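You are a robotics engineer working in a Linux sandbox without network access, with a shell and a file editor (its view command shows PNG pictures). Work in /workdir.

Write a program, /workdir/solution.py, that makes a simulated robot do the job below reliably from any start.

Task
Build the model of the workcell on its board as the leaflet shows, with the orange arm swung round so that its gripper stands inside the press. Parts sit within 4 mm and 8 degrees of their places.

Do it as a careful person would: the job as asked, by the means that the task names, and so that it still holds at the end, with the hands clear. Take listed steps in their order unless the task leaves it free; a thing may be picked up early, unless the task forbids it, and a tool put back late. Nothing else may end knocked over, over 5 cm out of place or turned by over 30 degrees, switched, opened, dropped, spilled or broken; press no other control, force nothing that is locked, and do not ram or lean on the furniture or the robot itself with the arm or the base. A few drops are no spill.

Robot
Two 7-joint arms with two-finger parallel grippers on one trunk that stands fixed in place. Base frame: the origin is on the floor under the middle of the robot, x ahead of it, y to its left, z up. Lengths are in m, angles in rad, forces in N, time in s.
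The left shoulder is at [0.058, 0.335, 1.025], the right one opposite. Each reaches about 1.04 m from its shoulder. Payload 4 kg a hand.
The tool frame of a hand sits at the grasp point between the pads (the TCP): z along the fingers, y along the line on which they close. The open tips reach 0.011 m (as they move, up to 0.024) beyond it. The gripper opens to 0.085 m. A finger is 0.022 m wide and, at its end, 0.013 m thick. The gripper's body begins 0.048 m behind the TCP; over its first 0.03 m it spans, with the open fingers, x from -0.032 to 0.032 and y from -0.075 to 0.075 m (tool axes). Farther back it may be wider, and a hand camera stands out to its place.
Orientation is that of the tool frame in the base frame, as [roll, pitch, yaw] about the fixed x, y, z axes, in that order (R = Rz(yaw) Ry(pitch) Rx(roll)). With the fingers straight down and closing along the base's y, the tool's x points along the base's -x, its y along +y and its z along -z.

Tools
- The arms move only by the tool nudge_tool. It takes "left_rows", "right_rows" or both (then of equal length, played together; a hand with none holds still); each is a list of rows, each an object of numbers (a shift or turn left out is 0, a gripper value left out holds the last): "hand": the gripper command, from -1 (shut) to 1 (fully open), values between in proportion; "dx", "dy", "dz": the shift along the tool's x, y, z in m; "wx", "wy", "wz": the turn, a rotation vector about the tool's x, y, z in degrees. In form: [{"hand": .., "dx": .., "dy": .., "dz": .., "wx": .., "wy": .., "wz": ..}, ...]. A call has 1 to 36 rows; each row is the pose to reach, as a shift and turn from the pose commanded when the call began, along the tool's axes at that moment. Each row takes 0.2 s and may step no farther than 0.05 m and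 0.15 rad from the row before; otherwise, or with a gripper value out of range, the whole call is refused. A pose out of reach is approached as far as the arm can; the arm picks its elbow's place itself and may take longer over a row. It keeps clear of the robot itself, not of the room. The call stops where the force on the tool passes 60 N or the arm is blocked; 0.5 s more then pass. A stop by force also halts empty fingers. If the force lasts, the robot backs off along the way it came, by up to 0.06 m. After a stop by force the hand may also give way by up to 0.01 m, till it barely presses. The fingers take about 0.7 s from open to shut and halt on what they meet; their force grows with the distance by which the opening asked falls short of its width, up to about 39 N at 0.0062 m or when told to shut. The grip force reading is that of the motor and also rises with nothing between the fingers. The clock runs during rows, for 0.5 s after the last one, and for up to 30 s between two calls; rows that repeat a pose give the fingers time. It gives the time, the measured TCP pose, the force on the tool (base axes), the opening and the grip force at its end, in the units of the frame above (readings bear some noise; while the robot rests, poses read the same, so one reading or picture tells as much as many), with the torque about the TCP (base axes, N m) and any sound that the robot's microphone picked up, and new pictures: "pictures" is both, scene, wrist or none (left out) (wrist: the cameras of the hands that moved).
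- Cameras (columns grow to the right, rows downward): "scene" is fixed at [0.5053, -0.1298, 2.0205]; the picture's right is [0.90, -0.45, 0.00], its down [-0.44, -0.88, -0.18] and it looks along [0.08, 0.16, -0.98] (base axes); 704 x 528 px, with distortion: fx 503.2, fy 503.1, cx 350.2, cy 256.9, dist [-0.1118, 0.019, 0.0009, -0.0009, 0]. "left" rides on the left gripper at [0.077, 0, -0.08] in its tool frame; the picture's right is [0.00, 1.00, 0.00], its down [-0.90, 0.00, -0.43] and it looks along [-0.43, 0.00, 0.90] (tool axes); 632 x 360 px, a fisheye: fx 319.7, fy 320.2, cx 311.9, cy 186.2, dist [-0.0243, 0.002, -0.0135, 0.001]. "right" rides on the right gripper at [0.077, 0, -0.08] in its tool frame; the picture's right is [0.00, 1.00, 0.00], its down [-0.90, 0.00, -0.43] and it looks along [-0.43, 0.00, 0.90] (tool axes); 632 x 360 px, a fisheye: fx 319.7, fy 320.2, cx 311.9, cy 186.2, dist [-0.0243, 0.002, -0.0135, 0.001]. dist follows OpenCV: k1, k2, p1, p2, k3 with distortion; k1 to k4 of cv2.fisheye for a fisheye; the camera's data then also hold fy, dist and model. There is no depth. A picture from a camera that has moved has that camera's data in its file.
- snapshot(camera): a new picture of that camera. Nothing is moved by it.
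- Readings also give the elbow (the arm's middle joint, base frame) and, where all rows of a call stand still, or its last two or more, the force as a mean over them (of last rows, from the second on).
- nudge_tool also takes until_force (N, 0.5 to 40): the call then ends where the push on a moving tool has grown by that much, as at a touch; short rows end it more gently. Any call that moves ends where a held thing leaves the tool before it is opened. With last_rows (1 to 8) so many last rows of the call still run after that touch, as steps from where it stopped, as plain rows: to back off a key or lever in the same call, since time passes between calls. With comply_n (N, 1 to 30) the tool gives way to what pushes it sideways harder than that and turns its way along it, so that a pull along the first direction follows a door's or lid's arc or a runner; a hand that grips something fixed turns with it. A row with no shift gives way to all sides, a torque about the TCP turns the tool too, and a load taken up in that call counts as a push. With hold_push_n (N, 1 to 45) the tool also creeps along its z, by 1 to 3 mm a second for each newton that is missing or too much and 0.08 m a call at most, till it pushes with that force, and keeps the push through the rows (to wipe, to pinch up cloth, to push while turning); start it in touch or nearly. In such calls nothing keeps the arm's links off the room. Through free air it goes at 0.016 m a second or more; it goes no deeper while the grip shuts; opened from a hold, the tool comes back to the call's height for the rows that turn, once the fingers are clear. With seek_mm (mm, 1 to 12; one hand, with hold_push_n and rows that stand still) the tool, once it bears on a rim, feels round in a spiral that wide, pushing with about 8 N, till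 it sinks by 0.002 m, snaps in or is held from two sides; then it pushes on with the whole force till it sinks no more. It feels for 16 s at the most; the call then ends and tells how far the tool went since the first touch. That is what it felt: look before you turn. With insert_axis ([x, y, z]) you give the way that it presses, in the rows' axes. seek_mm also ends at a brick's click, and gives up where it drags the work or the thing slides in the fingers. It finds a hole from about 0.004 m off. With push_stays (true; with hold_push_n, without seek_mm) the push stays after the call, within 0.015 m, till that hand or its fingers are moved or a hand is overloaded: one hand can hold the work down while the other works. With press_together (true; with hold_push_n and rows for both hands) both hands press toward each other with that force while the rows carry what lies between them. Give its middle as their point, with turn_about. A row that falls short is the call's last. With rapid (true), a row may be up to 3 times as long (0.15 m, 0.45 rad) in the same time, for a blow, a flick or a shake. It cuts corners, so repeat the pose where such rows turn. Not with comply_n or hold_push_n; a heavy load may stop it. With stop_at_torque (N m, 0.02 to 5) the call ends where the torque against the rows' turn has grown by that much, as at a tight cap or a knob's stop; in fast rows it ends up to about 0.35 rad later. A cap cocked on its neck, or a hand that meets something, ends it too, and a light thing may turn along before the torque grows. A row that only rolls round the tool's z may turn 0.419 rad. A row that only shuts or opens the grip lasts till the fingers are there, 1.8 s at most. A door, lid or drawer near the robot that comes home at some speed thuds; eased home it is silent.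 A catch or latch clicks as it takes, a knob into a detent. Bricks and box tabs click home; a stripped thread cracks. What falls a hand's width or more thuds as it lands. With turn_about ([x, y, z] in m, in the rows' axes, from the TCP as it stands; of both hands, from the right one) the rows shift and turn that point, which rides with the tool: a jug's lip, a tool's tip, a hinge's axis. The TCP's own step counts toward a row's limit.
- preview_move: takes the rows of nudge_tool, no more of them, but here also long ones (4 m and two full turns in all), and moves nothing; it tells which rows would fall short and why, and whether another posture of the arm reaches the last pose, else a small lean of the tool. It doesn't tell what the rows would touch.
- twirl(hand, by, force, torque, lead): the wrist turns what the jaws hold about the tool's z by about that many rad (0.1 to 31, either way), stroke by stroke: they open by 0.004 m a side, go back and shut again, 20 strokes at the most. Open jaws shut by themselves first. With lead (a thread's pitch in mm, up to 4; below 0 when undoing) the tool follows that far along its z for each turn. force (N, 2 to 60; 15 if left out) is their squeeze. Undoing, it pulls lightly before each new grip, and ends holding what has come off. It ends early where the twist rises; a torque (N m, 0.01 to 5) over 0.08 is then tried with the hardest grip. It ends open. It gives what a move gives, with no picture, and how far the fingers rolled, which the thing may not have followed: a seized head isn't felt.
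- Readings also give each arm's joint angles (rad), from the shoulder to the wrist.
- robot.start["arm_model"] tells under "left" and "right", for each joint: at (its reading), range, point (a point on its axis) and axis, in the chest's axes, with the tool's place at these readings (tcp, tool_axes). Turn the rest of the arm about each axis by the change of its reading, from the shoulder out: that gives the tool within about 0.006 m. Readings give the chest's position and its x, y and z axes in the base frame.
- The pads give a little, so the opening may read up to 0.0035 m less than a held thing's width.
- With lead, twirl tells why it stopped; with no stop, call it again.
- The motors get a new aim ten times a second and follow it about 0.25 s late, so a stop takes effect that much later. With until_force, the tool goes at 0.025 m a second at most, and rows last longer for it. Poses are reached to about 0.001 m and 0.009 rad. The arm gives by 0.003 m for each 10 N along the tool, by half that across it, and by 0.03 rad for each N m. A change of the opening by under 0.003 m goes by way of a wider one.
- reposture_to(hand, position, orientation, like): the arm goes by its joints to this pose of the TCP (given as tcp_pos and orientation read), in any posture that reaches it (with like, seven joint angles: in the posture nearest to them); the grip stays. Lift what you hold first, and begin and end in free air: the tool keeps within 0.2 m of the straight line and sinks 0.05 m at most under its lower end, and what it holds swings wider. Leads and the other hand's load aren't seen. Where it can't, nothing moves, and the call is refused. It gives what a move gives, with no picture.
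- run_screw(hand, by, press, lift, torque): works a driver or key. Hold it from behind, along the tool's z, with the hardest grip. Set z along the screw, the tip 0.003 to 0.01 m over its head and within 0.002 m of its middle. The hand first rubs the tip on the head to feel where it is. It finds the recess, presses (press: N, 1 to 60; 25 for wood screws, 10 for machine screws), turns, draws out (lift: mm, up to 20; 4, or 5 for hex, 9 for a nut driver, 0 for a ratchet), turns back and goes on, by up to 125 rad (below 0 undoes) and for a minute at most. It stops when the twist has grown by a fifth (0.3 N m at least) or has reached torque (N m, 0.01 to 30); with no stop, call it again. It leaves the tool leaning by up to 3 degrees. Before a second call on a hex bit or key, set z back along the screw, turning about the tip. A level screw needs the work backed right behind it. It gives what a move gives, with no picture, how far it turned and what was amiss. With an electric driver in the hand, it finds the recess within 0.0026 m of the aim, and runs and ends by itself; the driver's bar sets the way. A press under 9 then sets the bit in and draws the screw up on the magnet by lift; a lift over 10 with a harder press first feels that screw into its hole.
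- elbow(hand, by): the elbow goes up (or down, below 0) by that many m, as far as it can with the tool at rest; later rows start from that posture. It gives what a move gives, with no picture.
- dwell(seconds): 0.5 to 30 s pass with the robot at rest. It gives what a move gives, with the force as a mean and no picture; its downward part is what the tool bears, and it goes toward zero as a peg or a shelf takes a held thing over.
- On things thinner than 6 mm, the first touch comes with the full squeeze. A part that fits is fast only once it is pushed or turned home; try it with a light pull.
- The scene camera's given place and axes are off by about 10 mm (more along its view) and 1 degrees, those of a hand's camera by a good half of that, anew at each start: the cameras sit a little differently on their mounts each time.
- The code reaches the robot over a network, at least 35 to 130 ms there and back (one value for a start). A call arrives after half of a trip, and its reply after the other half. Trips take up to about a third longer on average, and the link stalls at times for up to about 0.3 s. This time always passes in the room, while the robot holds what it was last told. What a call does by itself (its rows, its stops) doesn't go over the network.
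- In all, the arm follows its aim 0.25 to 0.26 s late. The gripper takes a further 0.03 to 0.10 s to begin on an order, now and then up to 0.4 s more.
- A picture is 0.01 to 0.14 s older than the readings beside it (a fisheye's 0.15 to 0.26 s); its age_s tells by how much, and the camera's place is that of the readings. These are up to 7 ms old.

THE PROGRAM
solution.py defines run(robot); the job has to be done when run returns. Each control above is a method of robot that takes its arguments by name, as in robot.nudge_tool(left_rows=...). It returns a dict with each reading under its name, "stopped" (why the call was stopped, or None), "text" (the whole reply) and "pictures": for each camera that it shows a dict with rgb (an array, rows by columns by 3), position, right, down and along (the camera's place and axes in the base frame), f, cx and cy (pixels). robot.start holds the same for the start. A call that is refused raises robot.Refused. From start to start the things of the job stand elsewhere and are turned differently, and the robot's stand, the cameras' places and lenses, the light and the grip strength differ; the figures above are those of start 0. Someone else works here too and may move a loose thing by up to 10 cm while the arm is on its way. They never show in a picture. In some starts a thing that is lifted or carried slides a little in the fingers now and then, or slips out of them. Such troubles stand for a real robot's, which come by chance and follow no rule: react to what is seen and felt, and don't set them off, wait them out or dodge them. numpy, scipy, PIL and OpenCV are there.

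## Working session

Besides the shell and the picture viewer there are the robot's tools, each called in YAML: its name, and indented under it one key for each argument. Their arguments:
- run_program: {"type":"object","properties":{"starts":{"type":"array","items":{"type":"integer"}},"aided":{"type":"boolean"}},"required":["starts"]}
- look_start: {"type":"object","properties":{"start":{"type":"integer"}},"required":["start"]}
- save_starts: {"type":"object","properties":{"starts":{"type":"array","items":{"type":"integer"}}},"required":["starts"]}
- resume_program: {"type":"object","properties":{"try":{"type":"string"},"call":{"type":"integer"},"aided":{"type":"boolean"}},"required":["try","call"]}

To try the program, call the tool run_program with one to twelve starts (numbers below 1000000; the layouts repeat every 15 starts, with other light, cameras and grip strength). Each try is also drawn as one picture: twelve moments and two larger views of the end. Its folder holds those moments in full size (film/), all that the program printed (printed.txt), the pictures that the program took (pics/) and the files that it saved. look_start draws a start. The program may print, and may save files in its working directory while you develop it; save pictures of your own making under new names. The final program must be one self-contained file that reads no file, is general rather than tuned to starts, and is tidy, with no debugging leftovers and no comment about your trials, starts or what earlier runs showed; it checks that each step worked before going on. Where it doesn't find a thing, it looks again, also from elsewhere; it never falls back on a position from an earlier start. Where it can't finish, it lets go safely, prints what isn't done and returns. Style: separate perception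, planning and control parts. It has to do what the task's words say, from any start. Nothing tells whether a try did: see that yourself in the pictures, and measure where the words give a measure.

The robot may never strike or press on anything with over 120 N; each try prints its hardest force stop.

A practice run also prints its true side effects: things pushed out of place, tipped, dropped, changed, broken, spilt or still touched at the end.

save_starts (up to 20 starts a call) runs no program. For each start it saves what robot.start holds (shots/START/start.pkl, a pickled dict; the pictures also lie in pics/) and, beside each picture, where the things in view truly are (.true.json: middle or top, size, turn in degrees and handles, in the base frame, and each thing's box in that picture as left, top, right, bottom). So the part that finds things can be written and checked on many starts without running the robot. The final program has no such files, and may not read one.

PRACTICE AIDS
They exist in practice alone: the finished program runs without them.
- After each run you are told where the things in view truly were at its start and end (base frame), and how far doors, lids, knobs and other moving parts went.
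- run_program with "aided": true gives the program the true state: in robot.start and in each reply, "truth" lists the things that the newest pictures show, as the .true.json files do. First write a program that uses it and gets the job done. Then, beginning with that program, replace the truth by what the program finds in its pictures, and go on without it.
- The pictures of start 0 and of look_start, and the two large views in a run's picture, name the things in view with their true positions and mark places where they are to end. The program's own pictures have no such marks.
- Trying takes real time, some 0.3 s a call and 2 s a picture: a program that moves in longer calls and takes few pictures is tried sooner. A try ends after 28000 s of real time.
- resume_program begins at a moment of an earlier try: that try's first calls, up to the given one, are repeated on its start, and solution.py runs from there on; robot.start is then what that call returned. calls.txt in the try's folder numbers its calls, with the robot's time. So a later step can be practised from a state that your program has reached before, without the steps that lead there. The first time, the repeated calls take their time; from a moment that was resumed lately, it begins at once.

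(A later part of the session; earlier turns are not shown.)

```bash
cd /workdir && ls runs | tail -10 && wc -l src/*.py && cat src/40_control.py
```

```text
021_start41
021_start42
021_start43
021_start44
021_start45
021_start46
022_start47
022_start48
022_start49
022_start50
   105 src/00_head.py
   280 src/10_shapes.py
   201 src/20_see.py
   145 src/25_search.py
   257 src/28_scene.py
   446 src/30_plan.py
   503 src/40_control.py
  1937 total


# ======================================================================================
# Control
# ======================================================================================

class Trouble(Exception):
    """A step did not work out."""


class Arm:
    """One arm with its hand and camera."""

    def __init__(self, robot, side):
        self.robot, self.side, self.sign = robot, side, 1 if side == "left" else -1
        self._read(robot.start)
        picture = robot.start["pictures"][side]
        axes = Rotation.from_matrix(np.transpose([picture["right"], picture["down"], picture["along"]]))
        self.mount = inverse(self.tool) @ frame(picture["position"], rotation=axes.as_matrix())
        self.rest, self.parked, self.wood = frame((0.42, self.sign * 0.45, 1.1), rotation=attitude(0)), False, None

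    def _read(self, reply):
        rotation = Rotation.from_euler("xyz", reply[f"{self.side}_orientation"]).as_matrix()
        self.tool = frame(reply[f"{self.side}_tcp_pos"], rotation=rotation)
        self.gap, self.stopped = reply[f"{self.side}_finger_gap"], reply["stopped"]
        self.joints = reply[f"{self.side}_joint angles"]
        roll = -self.sign * np.degrees(self.joints[6])
        self.heading = roll + wrap(heading_and_swing(self.tool)[0] - roll)

    def _play(self, start, poses, gap=None, **options):
        rows = []
        for pose in poses:
            local = inverse(start) @ pose
            values = np.r_[local[:3, 3], np.degrees(turn_of(local))].tolist()
            rows.append(dict(zip(("dx", "dy", "dz", "wx", "wy", "wz"), values)))
            if gap is not None:
                rows[-1]["hand"] = float(np.clip(2 * gap / WIDEST - 1, -1, 1))
        self.parked = False
        try:
            self._read(self.robot.nudge_tool(**{f"{self.side}_rows": rows}, **options))
        except self.robot.Refused as refusal:
            raise Trouble(str(refusal)) from refusal

    def move(self, path, pace=0.04, gap=None, **options):
        """Goes through some tool poses at a pace in metres a row. False if the robot stopped on the way."""
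        path = [self.tool, *path]
        steps = [step_between(a, b) for a, b in zip(path, path[1:])]
        effort = np.cumsum([0] + [max(np.linalg.norm(step[:3]), np.linalg.norm(step[3:]) / 3.3, 1e-9) for step in steps])
        poses = []
        for mark in np.interp(np.linspace(0, effort[-1], int(effort[-1] / pace) + 2), effort, np.arange(len(path))):
            index = min(int(mark), len(steps) - 1)
            poses.append(moved(path[index], steps[index] * (mark - index), path[index][:3, 3]))
        for first in range(0, len(poses) - 1, 22):
            self._play(poses[first], poses[first + 1:first + 23], gap, **options)
            if self.stopped:
                return False
        return True

    def _untwist(self):
        """If the wrist has flipped over, rises into free air and takes up the usual posture again."""
        if abs(self.joints[4]) < 2.3 and self.joints[5] > 0:
            return
        self.move([within_reach(self.side, shifted(self.tool, UP * max(1.03 - self.tool[2, 3], 0)))], 0.025)
        usual = [*self.robot.start[f"{self.side}_joint angles"][:6], 0.0]
        angles = Rotation.from_matrix(self.rest[:3, :3]).as_euler("xyz").tolist()
        with contextlib.suppress(self.robot.Refused):
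            self._read(self.robot.reposture_to(
                hand=self.side, position=self.rest[:3, 3].tolist(), orientation=angles, like=usual))

    def travel(self, scene, end, points, pace=0.04, gap=None):
        """Goes to a tool pose over the things on the bench."""
        for _ in range(2):
            self._untwist()
            for leg in route(scene, self.side, self.tool, self.heading, end, points):
                if not self.move(leg[1:], pace, gap):
                    raise Trouble(self.stopped)
            miss = step_between(self.tool, end)
            if np.linalg.norm(miss[:3]) < 8 * MM and np.linalg.norm(miss[3:]) < 0.045:
                return
        raise Trouble("the arm fell short")

    def set_gap(self, gap):
        self._play(self.tool, [self.tool], gap)

    def press(self, force, **options):
        """Pushes straight down while the tool stands still."""
        self._play(self.tool, [self.tool] * 6, hold_push_n=force, insert_axis=(-self.tool[2, :3]).tolist(), **options)

    def look(self):
        self._read(self.robot.dwell(seconds=0.5))
        picture = self.robot.snapshot(camera=self.side)["pictures"][self.side]
        return View(picture, self.tool, self.gap, self.tool @ self.mount, self.wood)

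    def park(self, scene):
        if not self.parked:
            self.travel(scene, self.rest, hand_points(WIDEST))
            self.parked = True


class Builder:
    """Surveys the bench, then fits the parts one after the other and checks each."""

    ATTEMPTS = 12

    def __init__(self, robot):
        self.arms = {side: Arm(robot, side) for side in SIDES}
        self.scene, self.load, self.last_seen, self.dropped = None, None, {}, False

    def _other(self, side):
        return self.arms[SIDES[1 - SIDES.index(side)]]

    def _use(self, side):
        """One arm works at a time; the other waits aside."""
        self._other(side).park(self.scene)
        return self.arms[side]

    def _view(self, side, target, distance, heading=0, lean=25):
        arm = self._use(side)
        pose = lookout(self.scene, side, arm.mount, np.asarray(target), distance, heading, lean)
        arm.travel(self.scene, pose, hand_points(WIDEST), gap=WIDEST)
        return arm.look()

    # ---- finding things

    def _first_sight(self):
        """Looks along the bench till the board shows."""
        middle = BENCH.mean(0)
        for side, x, y in (("left", -0.08, 0.1), ("left", 0, 0.35), ("right", -0.08, -0.1), ("right", 0, -0.35)):
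            view = self._view(side, middle + [x, y, 0], 0.35)
            fit = find_board(view)
            if fit:
                return side, view, fit
        raise Trouble("the board was not found")

    def _sweep(self, side, centre):
        """Views of one arm's half of the bench, from above."""
        sign = self.arms[side].sign
        return [self._view(side, centre + [x, sign * y, 0], 0.32) for x, y in ((-0.1, 0.29), (0.02, 0.42), (0.18, 0.3))]

    def survey(self):
        """Finds the board, calibrates both cameras on it and finds the parts."""
        side, view, first = self._first_sight()
        centre, taken = first.pose[:3, 3], [(side, view)]
        for side in sorted(SIDES, key=lambda other: other != side):
            sign = self.arms[side].sign
            views = [self._view(side, centre + [0, sign * 0.08, 0], 0.35)] if side != taken[0][0] else []
            views += self._sweep(side, centre)
            views.append(self._view(side, centre + [0, sign * 0.05, 0], 0.3, -sign * 80, 55))
            views.append(self._view(side, centre + [0, sign * 0.07, 0], 0.26, sign * 80, -10))
            taken += [(side, view) for view in views]
        sightings = [(side, view, fit) for side, view in taken if (fit := find_board(view, first.pose))]
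        board, mounts = calibrate(sightings, {side: arm.mount for side, arm in self.arms.items()})
        for side, arm in self.arms.items():
            views = [view for taker, view in taken if taker == side]
            arm.mount, arm.wood = mounts[side], wood_colour(views, board)
            for view in views:
                view.pose, view.wood = view.tool @ arm.mount, arm.wood
        self.scene = Scene(board)
        self.scene.find_all([view for _, view in taken])

    def _lose(self, name, place=None):
        pose = self.scene.poses.pop(name, None)
        self.scene.fitted.discard(name)
        self.last_seen[name] = apply(pose, shape_of(name).middle) if place is None else place

    def _views_around(self, centre):
        """Steadied views of a point on the board from four sides."""
        views = []
        for side in sorted(SIDES, key=lambda side: self.arms[side].parked):
            sign = self.arms[side].sign
            views += [self._view(side, centre + [0, sign * 0.06, 0], 0.3, -sign * heading, lean)
                      for heading, lean in ((80, 55), (0, 25))]
        for view in views:
            self.scene.steady(view)
        return views

    def _search(self, name):
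        """Looks for a part in its goal and around where it was last seen, then all over the bench."""
        scene, centre, views = self.scene, self.scene.poses["board"][:3, 3], []
        if name in self.last_seen:
            near = np.r_[self.last_seen[name][:2], scene.table]
            if scene.at_goal(name, near):
                scene.check(name, self._views_around(scene.goal(name)[:3, 3]))
            side = "left" if near[1] > 0 else "right"
            for x, y in ((-0.06, -0.05), (0.05, 0.05), (0.08, -0.08), (-0.08, 0.08)):
                if name in scene.poses:
                    return
                views.append(self._view(side, near + [x, y, 0], 0.32))
                scene.steady(views[-1])
                if len(views) % 2 == 0 and scene.find(name, Relief(views, near[:2] - 0.16, near[:2] + 0.16, 0.12), True):
                    return
        for side in SIDES:
            views += self._sweep(side, centre)
            views += [self._view(side, centre + [x, self.arms[side].sign * 0.08, 0], 0.32) for x in (-0.07, 0.12)]
        if not scene.find(name, Relief(views, *BENCH[:, :2], 0.12, 3 * MM), True):
            raise Trouble(f"the {name} was not found")

    def _watch(self, view, load=()):
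        """Takes note of loose parts that are no longer where they were."""
        gone = self.scene.gone(view, load)
        for name in gone:
            self._lose(name)
        return gone

    def inspect(self):
        """Looks at the model from all sides. Parts that are out of place count as loose again."""
        scene, self.dropped = self.scene, False
        views = self._views_around(scene.poses["board"][:3, 3] + 0.05 * UP)
        for name in scene.unsettled(views):
            if not (scene.at_goal(name, scene.poses[name][:3, 3]) and scene.check(name, views)):
                print(f"{name}: it is out of place")
                scene.fitted.discard(name)

    # ---- one carry

    def _take(self, arm, transfer):
        scene, name, grip, shape = self.scene, transfer.name, transfer.grip, shape_of(transfer.name)
        for _ in range(3):
            pose = scene.poses[name]
            back = backed_off(transfer.aligned(pose) @ grip.pose, shape, pose)
            arm.travel(scene, within_reach(arm.side, back), hand_points(round(transfer.opening, 3)), gap=transfer.opening)
            view = arm.look()
            if gone := self._watch(view):
                raise Trouble(f"not where it was: {', '.join(gone)}")
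            fit = scene.refit(name, [view], slack([3, 3, 0.5], [0.2, 0.2, 3]), (10, 6, 4, 2, 2))
            if fit.support < 0.45:
                self._lose(name)
                raise Trouble("it does not show where it was")
            scene.poses[name] = scene.settled(name, fit.pose)
            if np.linalg.norm(apply(fit.pose, grip.spot) - apply(pose, grip.spot)) < 5 * MM:
                break
        pose = transfer.aligned(scene.poses[name])
        tool = pose @ grip.pose
        back = shifted(tool, way_back(tool) * (arm.tool - tool)[2, 3] / way_back(tool)[2])
        try:
            self._close_in(arm, transfer, within_reach(arm.side, back), tool)
        except Trouble:
            self._lose(name)
            raise
        del scene.poses[name]
        self._hold(arm, transfer, pose, slack([2, 2, 0.7], [0.2, 0.2, 1.5]))

    def _close_in(self, arm, transfer, back, tool):
        """Goes in to a part and shuts the hand. Comes out again if that does not hold it."""
        if not arm.move([back, tool], 0.02, until_force=7):
            arm.move([back], 0.02)
            raise Trouble("the fingers met something")
        arm.set_gap(0)
        if abs(arm.gap - transfer.grip.width) > min(5 * MM, 0.6 * transfer.grip.width):
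            arm.set_gap(transfer.opening)
            arm.move([back], 0.02)
            raise Trouble("the grip missed")

    def _hold(self, arm, transfer, pose, stiffness):
        """Sees how a part has come to lie between the pads, from its pose before they shut."""
        view, closing = arm.look(), arm.tool[:3, 1]
        centred = shifted(pose, closing * ((arm.tool[:3, 3] - apply(pose, transfer.grip.spot)) @ closing))
        self.load, self.scene.held = Load(transfer.name, view, centred, stiffness, self.scene.things()), transfer.name

    def _hand_over(self, giver, transfer):
        """Holds the load up and lets the other hand take it."""
        taker, onward, shape = self._other(giver.side), transfer.onward, self.load.shape
        self._carry(giver, transfer.goal)
        view = giver.look()
        if not self.load.follow(view) or giver.gap < transfer.grip.width / 2:
            raise Trouble("it is not in the hand as it was")
        pose = self.load.seen_from(view.pose)
        taker.travel(self.scene, drawn_back(pose @ onward.grip.pose, 0.11), hand_points(WIDEST), gap=onward.opening)
        for distance in (0.07, 0.045):
            taker.move([drawn_back(pose @ onward.grip.pose, distance)], 0.02)
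            pose = locate(taker.look(), shape, pose, giver.tool, [(hand_shape(round(giver.gap, 3)), giver.tool)])
        tool = pose @ onward.grip.pose
        self._close_in(taker, onward, drawn_back(tool, 0.045), tool)
        giver.set_gap(release_gap(transfer.grip))
        giver.move([drawn_back(giver.tool, 0.08)], 0.015)
        self._hold(taker, onward, pose, slack([2, 1, 2], [1, 1.5, 1], taker.tool[:3, :3]))

    def _held(self, arm):
        """The load's pose in the tool frame."""
        return self.load.seen_from(arm.mount)

    def _carry(self, arm, pose):
        held = self._held(arm)
        points = np.vstack([hand_points(round(arm.gap, 3)), apply(held, self.load.shape.face_points)])
        self._use(arm.side).travel(self.scene, within_reach(arm.side, pose @ inverse(held)), points, 0.025)

    def _witness(self, arm, transfer):
        """A hand sees a fence only edge-on. Brings the other to look on then, and gives that arm."""
        if kind_of(transfer.name) != "fence" or not transfer.final:
            return None
        other = self._other(arm.side)
        target = transfer.goal[:3, 3] + [-0.2, other.sign * 0.02, 0.03]
        pose = lookout(self.scene, other.side, other.mount, target, 0.26, -other.sign * 75, 35)
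        other.travel(self.scene, pose, hand_points(WIDEST), gap=WIDEST)
        return other

    def _behold(self, arm, witness):
        """Steadied views of a hand and its witness, and the shapes and poses of that hand and its load."""
        views = [each.look() for each in (arm, witness) if each]
        load = [(self.load.shape, self.load.seen_from(views[0].pose))] if self.load else []
        for view in views:
            self.scene.steady(view, load)
        hand = views[0].pose @ inverse(arm.mount)
        return views, [(hand_shape(round(arm.gap, 3)), hand)] * bool(witness)

    def _measure(self, arm, transfer, witness):
        """The load's pose and its goal, as the newest pictures show them."""
        scene, name, load = self.scene, transfer.name, self.load
        views, _ = self._behold(arm, witness)
        if kind_of(name) == "fence":
            found = not witness or load.follow_from_aside(*views, scene.things())
        else:
            found = load.follow(views[0])
        if not found or arm.gap < transfer.grip.width / 2:
            raise Trouble("it is not in the hand as it was")
        pose, base = load.seen_from(views[0].pose), JOINTS[name].base
        if not transfer.final:
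            return pose, transfer.goal
        if base != "board":
            loose = base == "forearm"
            stiffness = slack([1.5, 1.5, 0.5], [0.2, 0.2, 1.5]) if loose else slack([0.5, 0.5, 0.3], [0.1, 0.1, 1])
            fit = scene.refit(base, views, stiffness, (5, 3, 2, 2), [(load.shape, pose)])
            if fit.support > 0.5:
                scene.poses[base] = fit.pose
        return pose, scene.nearest_goal(name, pose)

    def _line_up(self, arm, transfer, witness, height, turn=0.0, tolerance=1.3 * MM):
        """Brings the load to a height above its goal. Gives the tool pose that would seat it."""
        for look in range(5):
            pose, goal = self._measure(arm, transfer, witness)
            step = step_between(pose, turned(goal, turn, goal[:3, 3]))
            if np.linalg.norm(step[3:5]) < np.radians(0.6):
                step[3:5] = 0
            seated = moved(arm.tool, step, pose[:3, 3])
            errors = np.linalg.norm(step[:2]) + self.load.shape.radius * np.linalg.norm(step[3:]) / 2
            if look == 4 or (errors < tolerance and abs(step[2] + height) < 3 * MM):
                break
            above = shifted(seated, UP * max(-step[2], height + 3 * MM))
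            if not arm.move([above, shifted(seated, UP * height)], 0.003):
                raise Trouble(arm.stopped)
        return seated

    def _push_in(self, arm, seated, depth, seek):
        """Lowers the load and presses on it; on a rim it may feel for the way in. True if it went in."""
        arm.move([shifted(seated, UP * (depth + 1.5 * MM)), shifted(seated, -2 * MM * UP)], 0.002, until_force=4)
        for options in [{}] + [{"seek_mm": 3}] * seek:
            if arm.gap > 1.5 * MM:
                arm.press(5, **options)
                if arm.tool[2, 3] - seated[2, 3] < depth / 2:
                    return True
        return False

    def _slip_on(self, arm, seated, depth):
        """Lowers the gripper onto its peg and jiggles it home. True if it went on.

        Under a push the peg yields down and forward, so the socket starts ahead of it, and a miss is seen, not felt."""
        def follow(*way):
            inward = -self.scene.outward()
            path = [shifted(seated, (inward * ahead + UP * height) * MM) for ahead, height in way]
            return arm.move(path, 0.0013, until_force=4)

        follow((2.2, depth / MM + 1), (2.2, 4), (0.8, 2))
        if not self.load.shows_peg(arm.look()):
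            return False
        for _ in range(2):
            if follow((2.5, -2), (-1.5, -3.5), (2, -3.5), (0, -3)):
                break
        return True

    def _insert(self, arm, transfer, witness):
        """Puts the load into its place; where it catches, lifts it and lines it up anew."""
        name, depth = transfer.name, JOINTS[transfer.name].depth * MM
        for number, twist in enumerate(np.degrees(np.array([0, 0, 1, -1, 2, -2]) * 0.7 * MM / self.load.shape.radius)):
            seated = self._line_up(arm, transfer, witness, depth + 3 * MM, twist)
            if name == "gripper":
                entered = self._slip_on(arm, seated, depth)
            else:
                entered = self._push_in(arm, seated, depth, seek=number > 0)
            if arm.gap < transfer.grip.width / 2:
                raise Trouble("it has left the hand")
            if entered:
                return
            if not arm.move([shifted(arm.tool, UP * (seated[2, 3] + depth + 8 * MM - arm.tool[2, 3]))], 0.005):
                raise Trouble(arm.stopped)
        raise Trouble("it does not go in")

    def _swing(self, arm):
        """With the gripper on its peg and still in hand, swings the orange arm to the middle of the press."""
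        aside = np.cross(UP, self.scene.outward())
        miss = (self.scene.poses["press"] - self.scene.goal("gripper"))[:3, 3] @ aside
        if abs(miss) > MM:
            arm.move([shifted(arm.tool, aside * miss)], 0.002, until_force=5)

    def _release(self, arm, grip, pose):
        arm.set_gap(release_gap(grip))
        name, self.load, self.scene.held = self.load.name, None, None
        self.scene.poses[name] = pose
        arm.move([within_reach(arm.side, backed_off(arm.tool, shape_of(name), pose))], 0.015)

    def _set_down(self, arm, grip, floor):
        """Lowers the load till it touches something or its underside is just below a height, and lets go."""
        lowest = apply(arm.tool @ self._held(arm), self.load.shape.corners)[:, 2].min()
        arm.move([shifted(arm.tool, UP * (floor - 4 * MM - lowest))], 0.004, until_force=3)
        self._release(arm, grip, self.scene.settled(self.load.name, arm.tool @ self._held(arm)))

    def _put(self, arm, transfer):
        scene, name = self.scene, transfer.name
        self._carry(arm, shifted(transfer.goal, UP * (14 + JOINTS[name].depth * transfer.final) * MM))
        witness = self._witness(arm, transfer)
        if not transfer.final:
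            self._line_up(arm, transfer, witness, 12 * MM, tolerance=5 * MM)
            self._set_down(arm, transfer.grip, apply(transfer.goal, self.load.shape.corners)[:, 2].min())
            return
        self._insert(arm, transfer, witness)
        if name == "gripper":
            self._swing(arm)
        self._release(arm, transfer.grip, scene.nearest_goal(name, transfer.goal))
        if name == "gripper":
            views = self._views_around(transfer.goal[:3, 3])
            seated = scene.check("forearm", views) and scene.check(name, views)
        else:
            seated = scene.check(name, *self._behold(arm, witness))
        if not seated:
            self._lose(name, transfer.goal[:3, 3])
            raise Trouble("it does not show in its place")

    def _recover(self, arm, transfer):
        """After a trouble: a part that is still held is put down, one that has slipped out is missing."""
        name = transfer.name
        if arm.gap > 1.5 * MM:
            try:
                self._carry(arm, shifted(Planner(self.scene, name).put_back(transfer), 25 * MM * UP))
            except Trouble as trouble:
                print(f"{name}: {trouble}")
        if arm.gap > 1.5 * MM:
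            self._set_down(arm, transfer.grip, self.scene.table)
        else:
            self.load = self.scene.held = None
            self._lose(name, arm.tool[:3, 3])
            self.dropped = True
            arm.move([within_reach(arm.side, shifted(arm.tool, way_back(arm.tool) * 0.04))], 0.015)

    def _step(self, name, barred):
        """Finds what is missing, or else carries a part once."""
        scene = self.scene
        scene.catch_up()
        if missing := [other for other in JOINTS if other not in scene.poses]:
            return self._search(missing[0])
        if self.dropped and scene.fitted:
            return self.inspect()
        transfer = Planner(scene, name, barred).transfer()
        if transfer is None:
            self._lose(name)
            raise Trouble("no way to grip it was found")
        arm = self._use(transfer.side)
        try:
            self._take(arm, transfer)
            if transfer.onward:
                self._hand_over(arm, transfer)
                arm, transfer = self._other(arm.side), transfer.onward
            self._put(arm, transfer)
        except Trouble:
            barred.append(transfer)
            if self.load:
                self._recover(arm, transfer)
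            raise

    def build(self):
        """Works through the leaflet's steps till a last look finds all parts in place, or one part fails for good."""
        self.survey()
        tries, barred = collections.Counter(), collections.defaultdict(list)
        while True:
            if not self.undone():
                self.inspect()
            if not self.undone():
                return
            name = self.undone()[0]
            tries[name] += 1
            if tries[name] > self.ATTEMPTS:
                raise Trouble(f"the {name} could not be fitted")
            try:
                self._step(name, barred[name])
            except Trouble as trouble:
                print(f"{name}: {trouble}")

    def undone(self):
        return [name for name in JOINTS if not self.scene or name not in self.scene.fitted]

    def finish(self):
        """Takes both hands out of the way."""
        for arm in self.arms.values():
            with contextlib.suppress(Trouble):
                arm.park(self.scene)


def run(robot):
    builder = Builder(robot)
    try:
        builder.build()
    except Trouble as trouble:
        print(f"Stopped: {trouble}")
    builder.finish()
    print(f"Not fitted: {', '.join(builder.undone())}" if builder.undone() else "The model is built.")
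```

```bash
cd /workdir && cat src/00_head.py src/10_shapes.py
```

```text
"""Builds the workcell model on its layout board, step by step as the leaflet shows.

The file has four parts: the shapes of the things, perception, planning and control.
Poses are 4 x 4 matrices in the base frame, in metres; shapes are written down in millimetres.
"""
import collections
import contextlib
import functools
import itertools
from dataclasses import dataclass

import cv2
import numpy as np
from scipy.ndimage import maximum_filter
from scipy.optimize import least_squares
from scipy.spatial import ConvexHull
from scipy.spatial.transform import Rotation

MM = 0.001
UP = np.array([0.0, 0.0, 1.0])
BENCH = np.array([[0.45, -0.55, 0.68], [1.08, 0.72, 0.82]])  # the space before the robot that is searched


def frame(position=(0, 0, 0), yaw=0.0, rotation=None):
    """A pose from a position, a turn about z in degrees and a rotation that precedes that turn."""
    pose = np.eye(4)
    c, s = np.cos(np.radians(yaw)), np.sin(np.radians(yaw))
    pose[:2, :2] = [[c, -s], [s, c]]
    if rotation is not None:
        pose[:3, :3] = pose[:3, :3] @ rotation
    pose[:3, 3] = position
    return pose


def spin(vector):
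    return Rotation.from_rotvec(vector).as_matrix()


def turn_of(rotation):
    return Rotation.from_matrix(rotation[:3, :3]).as_rotvec()


def inverse(pose):
    return frame(-pose[:3, 3] @ pose[:3, :3], rotation=pose[:3, :3].T)


def apply(pose, points):
    return np.asarray(points, float) @ pose[:3, :3].T + pose[:3, 3]


def shifted(pose, shift):
    return frame(pose[:3, 3] + shift, rotation=pose[:3, :3])


def moved(pose, step, pivot):
    """The pose after a shift step[:3] and a turn step[3:] about the pivot."""
    rotation = spin(step[3:])
    return frame(pivot + step[:3] + rotation @ (pose[:3, 3] - pivot), rotation=rotation @ pose[:3, :3])


def turned(pose, degrees, pivot):
    """The pose after a turn about the upright through the pivot."""
    return moved(pose, np.r_[0, 0, 0, np.radians(degrees) * UP], pivot)


def step_between(start, end):
    """Shift of the origin and rotation vector that lead from one pose to the other."""
    return np.r_[end[:3, 3] - start[:3, 3], turn_of(end[:3, :3] @ start[:3, :3].T)]


def yaw_of(pose):
    return np.degrees(np.arctan2(pose[1, 0] - pose[0, 1], pose[0, 0] + pose[1, 1]))


def tilt_of(pose):
    return np.degrees(np.arccos(np.clip(pose[2, 2], -1, 1)))


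def wrap(degrees):
    return (degrees + 180) % 360 - 180


def unit(vectors):
    return vectors / np.maximum(np.linalg.norm(vectors, axis=-1, keepdims=True), 1e-12)


def attitude(heading, swing=(0, 0, 0)):
    """The tool's rotation: fingers down, swung by a rotation vector, and the camera's side turned to a heading."""
    return frame(yaw=heading)[:3, :3] @ spin(swing) @ np.diag([1.0, -1, -1])


def leaning(heading, lean):
    """The attitude with the fingers leaned toward the camera's side."""
    return attitude(heading, (0, -np.radians(lean), 0))


def heading_and_swing(pose):
    """Undoes attitude."""
    axis = np.cross(-UP, pose[:3, 2])
    swing = unit(axis) * np.arctan2(np.linalg.norm(axis), -pose[2, 2])
    side = spin(-swing) @ pose[:3, 0]
    heading = np.degrees(np.arctan2(side[1], side[0]))
    return heading, swing @ frame(yaw=heading)[:3, :3]


# ======================================================================================
# Shapes
# ======================================================================================

NOTHING, BOARD, POCKET, BLACK, SLATE, GREY, STEEL, WHITE, CREAM, ORANGE, BLUE, YELLOW, BARS, HOSE, PRINT = range(15)

# The ranges of log brightness, log red to green and log blue to green, each beside that of the bench's wood.
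COLOURS = {
    BOARD: ((-0.2, 0.3), (-0.19, -0.11), (0.15, 0.27)), POCKET: ((-1.2, -0.3), (-0.21, -0.08), (0.15, 0.35)),
    BLACK: ((-2.0, -0.7), (-0.2, -0.02), (0.08, 0.35)), SLATE: ((-1.5, -0.2), (-0.2, -0.04), (0.12, 0.35)),
    GREY: ((-0.7, 0.4), (-0.2, -0.07), (0.14, 0.32)), STEEL: ((-0.6, 0.6), (-0.22, -0.06), (0.13, 0.33)),
    WHITE: ((0.2, 0.7), (-0.2, -0.1), (0.2, 0.32)), CREAM: ((-0.5, 0.5), (-0.15, -0.06), (-0.03, 0.13)),
    ORANGE: ((-1.3, 0.1), (0.22, 0.9), (-0.8, 0.0)), BLUE: ((-1.0, 0.1), (-0.7, -0.3), (0.55, 1.0)),
    YELLOW: ((-0.7, 0.4), (-0.08, 0.14), (-1.5, -0.35)), BARS: ((-1.8, -0.4), (-0.18, 0.06), (-0.1, 0.3)),
    HOSE: ((-2.0, -0.3), (-0.2, -0.05), (0.12, 0.35)), PRINT: ((-0.6, 0.7), (-0.2, -0.08), (0.14, 0.3))}

# Where two materials meet: 1 if the second is sure to be the brighter in blue, -1 if the first is.
RISES = np.zeros((PRINT + 1, PRINT + 1))
RISES[[YELLOW, POCKET, BOARD, HOSE], [BOARD, BOARD, WHITE, STEEL]] = 1
RISES -= RISES.T


class Solid:
    """A convex body of one material, given by its corners in mm."""

    def __init__(self, corners, material, smooth=False, crisp=True):
        self.corners = np.asarray(corners, float) * MM
        self.material, self.smooth, self.crisp = material, smooth, crisp
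        hull = ConvexHull(self.corners)
        planes, face = np.unique(hull.equations.round(6) + 0.0, axis=0, return_inverse=True)
        self.normals, self.offsets = planes[:, :3], -planes[:, 3]
        self.triangles = self.corners[hull.simplices]
        self.triangle_normals = hull.equations[:, :3]
        face = face.ravel()
        self.edges = [self.corners[np.delete(hull.simplices[i], k)]
                      for i, others in enumerate(hull.neighbors) for k, j in enumerate(others)
                      if i < j and self.normals[face[i]] @ self.normals[face[j]] < 0.9999]

    def depth(self, points):
        """Roughly how far the points lie outside; below zero inside."""
        return (points @ self.normals.T - self.offsets).max(1)

    def crossing(self, origin, rays):
        """Where the rays go in and out, and by which faces."""
        along = rays @ self.normals.T
        reach = (self.offsets - self.normals @ origin) / np.where(np.abs(along) < 1e-12, 1e-12, along)
        enter, leave = np.where(along <= -1e-12, reach, -np.inf), np.where(along > -1e-12, reach, np.inf)
        first, last, rows = enter.argmax(1), leave.argmin(1), np.arange(len(rays))
        return enter[rows, first], leave[rows, last], first, last


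def box(xs, ys, zs, material, **how):
    """A box; a single number stands for a span that is centred on zero."""
    spans = [(-span / 2, span / 2) if np.isscalar(span) else span for span in (xs, ys, zs)]
    return Solid(list(itertools.product(*spans)), material, **how)


def block(x, y, size_x, size_y, zs, material, **how):
    return box((x - size_x / 2, x + size_x / 2), (y - size_y / 2, y + size_y / 2), zs, material, **how)


def disc(a, b, radius):
    count = 24 if radius > 6 else 12
    angles = (np.arange(count) + 0.5) * 2 * np.pi / count
    radius = radius * 2 / (1 + np.cos(np.pi / count))
    return np.c_[a + radius * np.cos(angles), b + radius * np.sin(angles)]


def post(x, y, radius, zs, material, **how):
    return Solid([(a, b, z) for a, b in disc(x, y, radius) for z in zs], material, smooth=True, **how)


def slab(profile, width, material, **how):
    """An outline in the x-z plane, drawn out along y."""
    return Solid([(x, y, z) for x, z in profile for y in (-width / 2, width / 2)], material, **how)


def strip(start, end, width, zs, material):
    """A level bar between two points whose ends are cut along y."""
    return Solid([(x, y + side, z) for x, y in (start, end) for side in (-width / 2, width / 2) for z in zs], material)


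def both(*values):
    """The values with every choice of signs."""
    return list(itertools.product(*[(-value, value) for value in values]))


class Shape:
    """A union of solids, less some hollows."""

    def __init__(self, solids, hollows=(), spacing=1.5):
        self.solids, self.hollows = solids, hollows
        self.corners = np.vstack([solid.corners for solid in solids])
        self.low, self.high = self.corners.min(0), self.corners.max(0)
        self.middle = (self.low + self.high) / 2
        self.radius = np.linalg.norm(self.corners - self.middle, axis=1).max()
        if spacing:
            self._sample_edges(spacing * MM)
            self._sample_faces(max(3 * MM, 1.5 * spacing * MM))
            self.points = np.vstack([self.face_points, self.edge_points])

    def depth(self, points):
        depth = np.min([solid.depth(points) for solid in self.solids], axis=0)
        return np.max([depth] + [-hollow.depth(points) for hollow in self.hollows], axis=0)

    def _sample_edges(self, spacing):
        points, tangents = [], []
        for solid in [*self.solids, *self.hollows]:
            for start, end in solid.edges if solid.crisp else ():
                count = max(1, int(np.linalg.norm(end - start) / spacing))
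                points.append(start + (end - start) * ((np.arange(count) + 0.5) / count)[:, None])
                tangents.append(np.tile(unit(end - start), (count, 1)))
        points, tangents = np.vstack(points), np.vstack(tangents)
        keep = np.abs(self.depth(points)) < 0.1 * MM
        keep &= np.min([solid.depth(points) for solid in self.solids], axis=0) > -0.1 * MM
        self.edge_points, self.edge_tangents = points[keep], tangents[keep]

    def _sample_faces(self, spacing):
        random = np.random.default_rng(0)
        found = []
        for solid, sign in [(solid, 1) for solid in self.solids] + [(hollow, -1) for hollow in self.hollows]:
            sides = solid.triangles[:, 1:] - solid.triangles[:, :1]
            areas = np.linalg.norm(np.cross(sides[:, 0], sides[:, 1]), axis=1) / 2
            which = random.choice(len(areas), int(4 * areas.sum() / spacing ** 2) + 4, p=areas / areas.sum())
            points = np.einsum("ij,ijk->ik", random.dirichlet(np.ones(3), len(which)), solid.triangles[which])
            found.append(np.c_[points, sign * solid.triangle_normals[which], np.full(len(which), solid.material)])
        found = np.vstack(found)
        outside = self.depth(found[:, :3] + found[:, 3:6] * 0.2 * MM) > 0
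        found = found[outside & (self.depth(found[:, :3] - found[:, 3:6] * 0.2 * MM) < 0)]
        found = found[np.unique(np.floor(found[:, :3] / spacing + 0.37), axis=0, return_index=True)[1]]
        self.face_points, self.face_normals, self.face_materials = found[:, :3], found[:, 3:6], found[:, 6].astype(int)

    def rests(self):
        """The poses in which the shape can lie on a level surface at the origin, upright first."""
        centre = self.face_points.mean(0)
        hull = ConvexHull(self.corners)
        rests = [np.eye(4)]
        for plane in np.unique(hull.equations.round(5), axis=0):
            down = plane[:3]
            feet = self.corners[self.corners @ down + plane[3] > -0.3 * MM]
            rotation = Rotation.align_vectors([-UP], [down])[0].as_matrix()
            foot = ConvexHull((feet - centre) @ rotation[:2].T)
            steady = -foot.equations[:, 2].max() > -0.2 * (centre @ down + plane[3])
            if steady and all(rest[2, :3] @ down > -0.98 for rest in rests):
                rests.append(frame(np.r_[-rotation[:2] @ centre, -plane[3]], rotation=rotation))
        return rests

    def cast(self, pose, origin, rays):
        """For unit rays from one origin: distance, normal, material and smoothness of the first hit."""
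        origin, rays = apply(inverse(pose), origin), rays @ pose[:3, :3]
        distance, normal = np.full(len(rays), np.inf), np.zeros((len(rays), 3))
        material, smooth = np.zeros(len(rays), int), np.zeros(len(rays), bool)
        offset = self.middle - origin
        near = np.flatnonzero(offset @ offset - (rays @ offset) ** 2 < self.radius ** 2)
        hollows = [hollow.crossing(origin, rays[near]) for hollow in self.hollows]
        for solid in self.solids if len(near) else ():
            enter, leave, face, _ = solid.crossing(origin, rays[near])
            facing, stuff = solid.normals[face], np.full(len(near), solid.material)
            for hollow, (start, end, _, wall) in zip(self.hollows, hollows):
                through = (start <= enter + 1e-6) & (enter < end)
                enter = np.where(through, end, enter)
                facing[through], stuff[through] = -hollow.normals[wall[through]], hollow.material
            hit = (enter > 0) & (enter < leave - 1e-6) & (enter < distance[near])
            rows = near[hit]
            distance[rows], normal[rows], material[rows], smooth[rows] = enter[hit], facing[hit], stuff[hit], solid.smooth
        return distance, normal @ pose[:3, :3].T, material, smooth


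# The board's frame lies in its top face. Each part's frame lies in its underside, on the axis
# of the foot or socket by which it is fitted, and is parallel to the board's in the finished model.
BOARD_THICKNESS, POCKET_DEPTH, POCKET_PLAY, PAINT = 14, 8, 1.7, (-0.5, 0.02)
POCKETS = {"conveyor": (158, 0, 42, 180), "vat": (-128, 62, 50, 60), "press": (-128, -45, 54, 76),
           "left fence": (-35, 95, 90, 14), "right fence": (70, 95, 90, 14), "pedestal": (35, -45, 44, 44)}

SHAPES = {
    "board": Shape(
        [box(400, 230, (-BOARD_THICKNESS, 0), BOARD), box((-55, 95), (-109.7, -94.8), PAINT, WHITE),
         block(121, -8, 2, 162, PAINT, YELLOW)] + [block(18.5, y, 207, 2, PAINT, YELLOW) for y in (-89, 73)],
        [block(x, y, a + POCKET_PLAY, b + POCKET_PLAY, (-POCKET_DEPTH, 0), POCKET)
         for x, y, a, b in POCKETS.values()], spacing=3),
    "conveyor": Shape(
        [box(42, 180, (0, 3), BLACK), box(41.6, 180, (41, 49), STEEL), box(37.4, 181, (46, 49.6), BLUE)]
        + [block(x, y, 5.8, 6, (3, 41), STEEL) for x in (-17.9, 17.9) for y in (-79, 0, 79)]
        + [block(x, y, 13, 14, (49.6, 53.3), WHITE) for x, y in both(9, 38.4) + both(9, 58.4)], spacing=2),
    "vat": Shape([slab([(x, z) for x in (-24.9, 24.9) for z in (0, 88)] + [(-10, 98), (10, 98)], 59.6, GREY)],
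                 spacing=2),
    "press": Shape(
        [box(53.8, 75.9, (0, 22.5), BLACK), box(49.6, 71.7, (22.5, 55), CREAM), box(43.2, 47, (55, 70.5), STEEL)]
        + [post(x, y, 4, (55, 112), STEEL) for x, y in both(20, 31)]
        + [post(x, y, 2.5, (112, 121), STEEL) for x, y in both(20, 31)], spacing=2),
    "fence": Shape(
        [box(89.6, 14, (0, 16), BLACK), box(80, 4, (94.5, 98), BLACK), box(80, 4, (56, 60.5), BLACK),
         box(80, 4, (16, 28.5), BLACK), box(80, 1.5, (28.5, 94.5), BARS, crisp=False)]
        + [block(x, 0, 5, 5, (16, 99.6), YELLOW) for x in (-42.5, 42.5)]),
    "pedestal": Shape([box(43.8, 43.8, (0, 21), SLATE), post(0, 0, 4.9, (21, 42.5), STEEL)]),
    "arm": Shape(
        [post(0, 0, 18.9, (0, 21.8), ORANGE), slab(disc(3.2, 31.5, 9.7), 25.8, ORANGE, smooth=True),
         slab(disc(3.2, 31.5, 5.6), 29.2, SLATE, smooth=True),
         slab([(-8, 21.8), (12.3, 21.8), (12.3, 33.9), (-6.4, 57.6), (-23.5, 57.6), (-23.5, 52)], 17.5, ORANGE),
         block(-15, 0, 7.3, 7.3, (57.6, 74.7), STEEL)], spacing=1.2),
    "forearm": Shape(
        [box(21.4, 19.3, (0, 16.5), ORANGE), box((10.7, 23.5), 13.1, (1.6, 14.4), SLATE),
         slab([(-10.7, 0), (-10.7, 14.8), (-68, 12.2), (-68, 0)], 14.3, ORANGE),
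         slab(disc(-72.5, 8, 7.5), 17.6, ORANGE, smooth=True), box((-102, -72.5), 13.4, (0, 4.2), ORANGE),
         block(-93, 0, 7.1, 7.1, (4.2, 16.8), STEEL)],
        [box(8.8, 8.8, (0, 16.5), ORANGE)], spacing=1.2),
    "gripper": Shape(
        [box(17.5, 17.5, (0, 12.5), STEEL), box((-33, -8.75), 11.5, (0, 8.4), STEEL),
         box((-77, -33), 35.3, (0, 9), STEEL)]
        + [post(x, y, 2.9, (9, 9.4), BLUE) for x, side in ((-68.7, 6), (-45.5, 13)) for y in (-side, side)]
        + [strip((-36, 5.1 * side), (x, y * side), 1.9, (9, 10.6), HOSE)
           for x, y in ((-66, 6), (-14, 2.2)) for side in (-1, 1)],
        [box(9.8, 9.8, (0, 12.5), STEEL)], spacing=1.2),
    "crown": Shape([box(53.8, 79.9, (0, 19.6), CREAM)], [box(25.6, 53.4, (12.6, 19.6), CREAM)]),
    "cabinet": Shape([box(23.6, 51.5, (0, 39.5), GREY)]),
    "leaflet": Shape([Solid([(x, y + back, z) for x in (-210, 210) for y, z in ((-96, 0), (57, 265))
                             for back in (0, 4)], PRINT)], spacing=4),
}


@dataclass
class Joint:
    """How a part is fitted: on which other part, where (mm), and how deep it goes in or on (mm)."""
    base: str
    place: tuple
    depth: float


# The parts in the order of the leaflet's steps.
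JOINTS = {
    **{name: Joint("board", (*POCKETS[name][:2], -POCKET_DEPTH), POCKET_DEPTH)
       for name in ("conveyor", "press", "vat", "right fence", "left fence", "pedestal")},
    "arm": Joint("pedestal", (0, 0, 21), 21.5),
    "forearm": Joint("arm", (-15, 0, 57.6), 17.1),
    "gripper": Joint("forearm", (-93, 0, 4.2), 12.6),
    "crown": Joint("press", (0, 0, 112), 9),
    "cabinet": Joint("crown", (0, 0, 12.6), 7)}

# The parts of the orange arm, and how each comes to hang in the play of its socket.
SAGS = {name: frame(np.array(shift) * MM, rotation=spin([0, -np.radians(droop), 0]))
        for name, shift, droop in (("arm", (0, 0, 0), 0), ("forearm", (-1.3, 0, 1.2), 3), ("gripper", (0, 0, -0.8), 2))}

# The turn about z, in degrees, after which a kind of thing is the same again.
PERIODS = {"conveyor": 180, "vat": 180, "press": 180, "fence": 180, "pedestal": 90, "arm": 360, "forearm": 360,
           "gripper": 360, "crown": 180, "cabinet": 180, "leaflet": 360}


def kind_of(name):
    return name.split()[-1]


def shape_of(name):
    return SHAPES[kind_of(name)]


def fingertip(gap):
    """How far the fingertips reach beyond the TCP at an opening."""
    return 0.011 + 0.0545 * (np.sqrt(1 - ((gap / 2 - 0.0044) / 0.0572) ** 2) - 0.746)


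def hand_boxes(gap):
    """The hand in its tool frame as rows of lowest and highest corners; fingers first."""
    half, tip = gap / 2 / MM, fingertip(gap) / MM
    paired = [(-11.5, half, tip - 40, 11.5, half + 13.5, tip),
              (-16, half + 1, tip - 60, 16, half + 35, tip - 38),
              (-20, max(half - 4, 0), -70, 20, half + 22, tip - 52),
              (-9, 60, -92, 9, 78, -33)]
    single = [(-32, -38, -100, 32, 38, -48), (-20, -75, -95, 20, 75, -70), (-42, -42, -350, 42, 42, -95),
              (35, -22, -122, 100, 22, -80), (35, -48, -172, 92, 48, -138), (-60, -22, -124, -30, 22, -80)]
    rows = [row for x0, y0, z0, x1, y1, z1 in paired
            for row in ((x0, y0, z0, x1, y1, z1), (x0, -y1, z0, x1, -y0, z1))]
    return np.array(rows + single).reshape(-1, 2, 3) * MM




@functools.cache
def hand_shape(gap):
    return Shape([box(*corners.T / MM, BLACK) for corners in hand_boxes(gap)], spacing=0)
```

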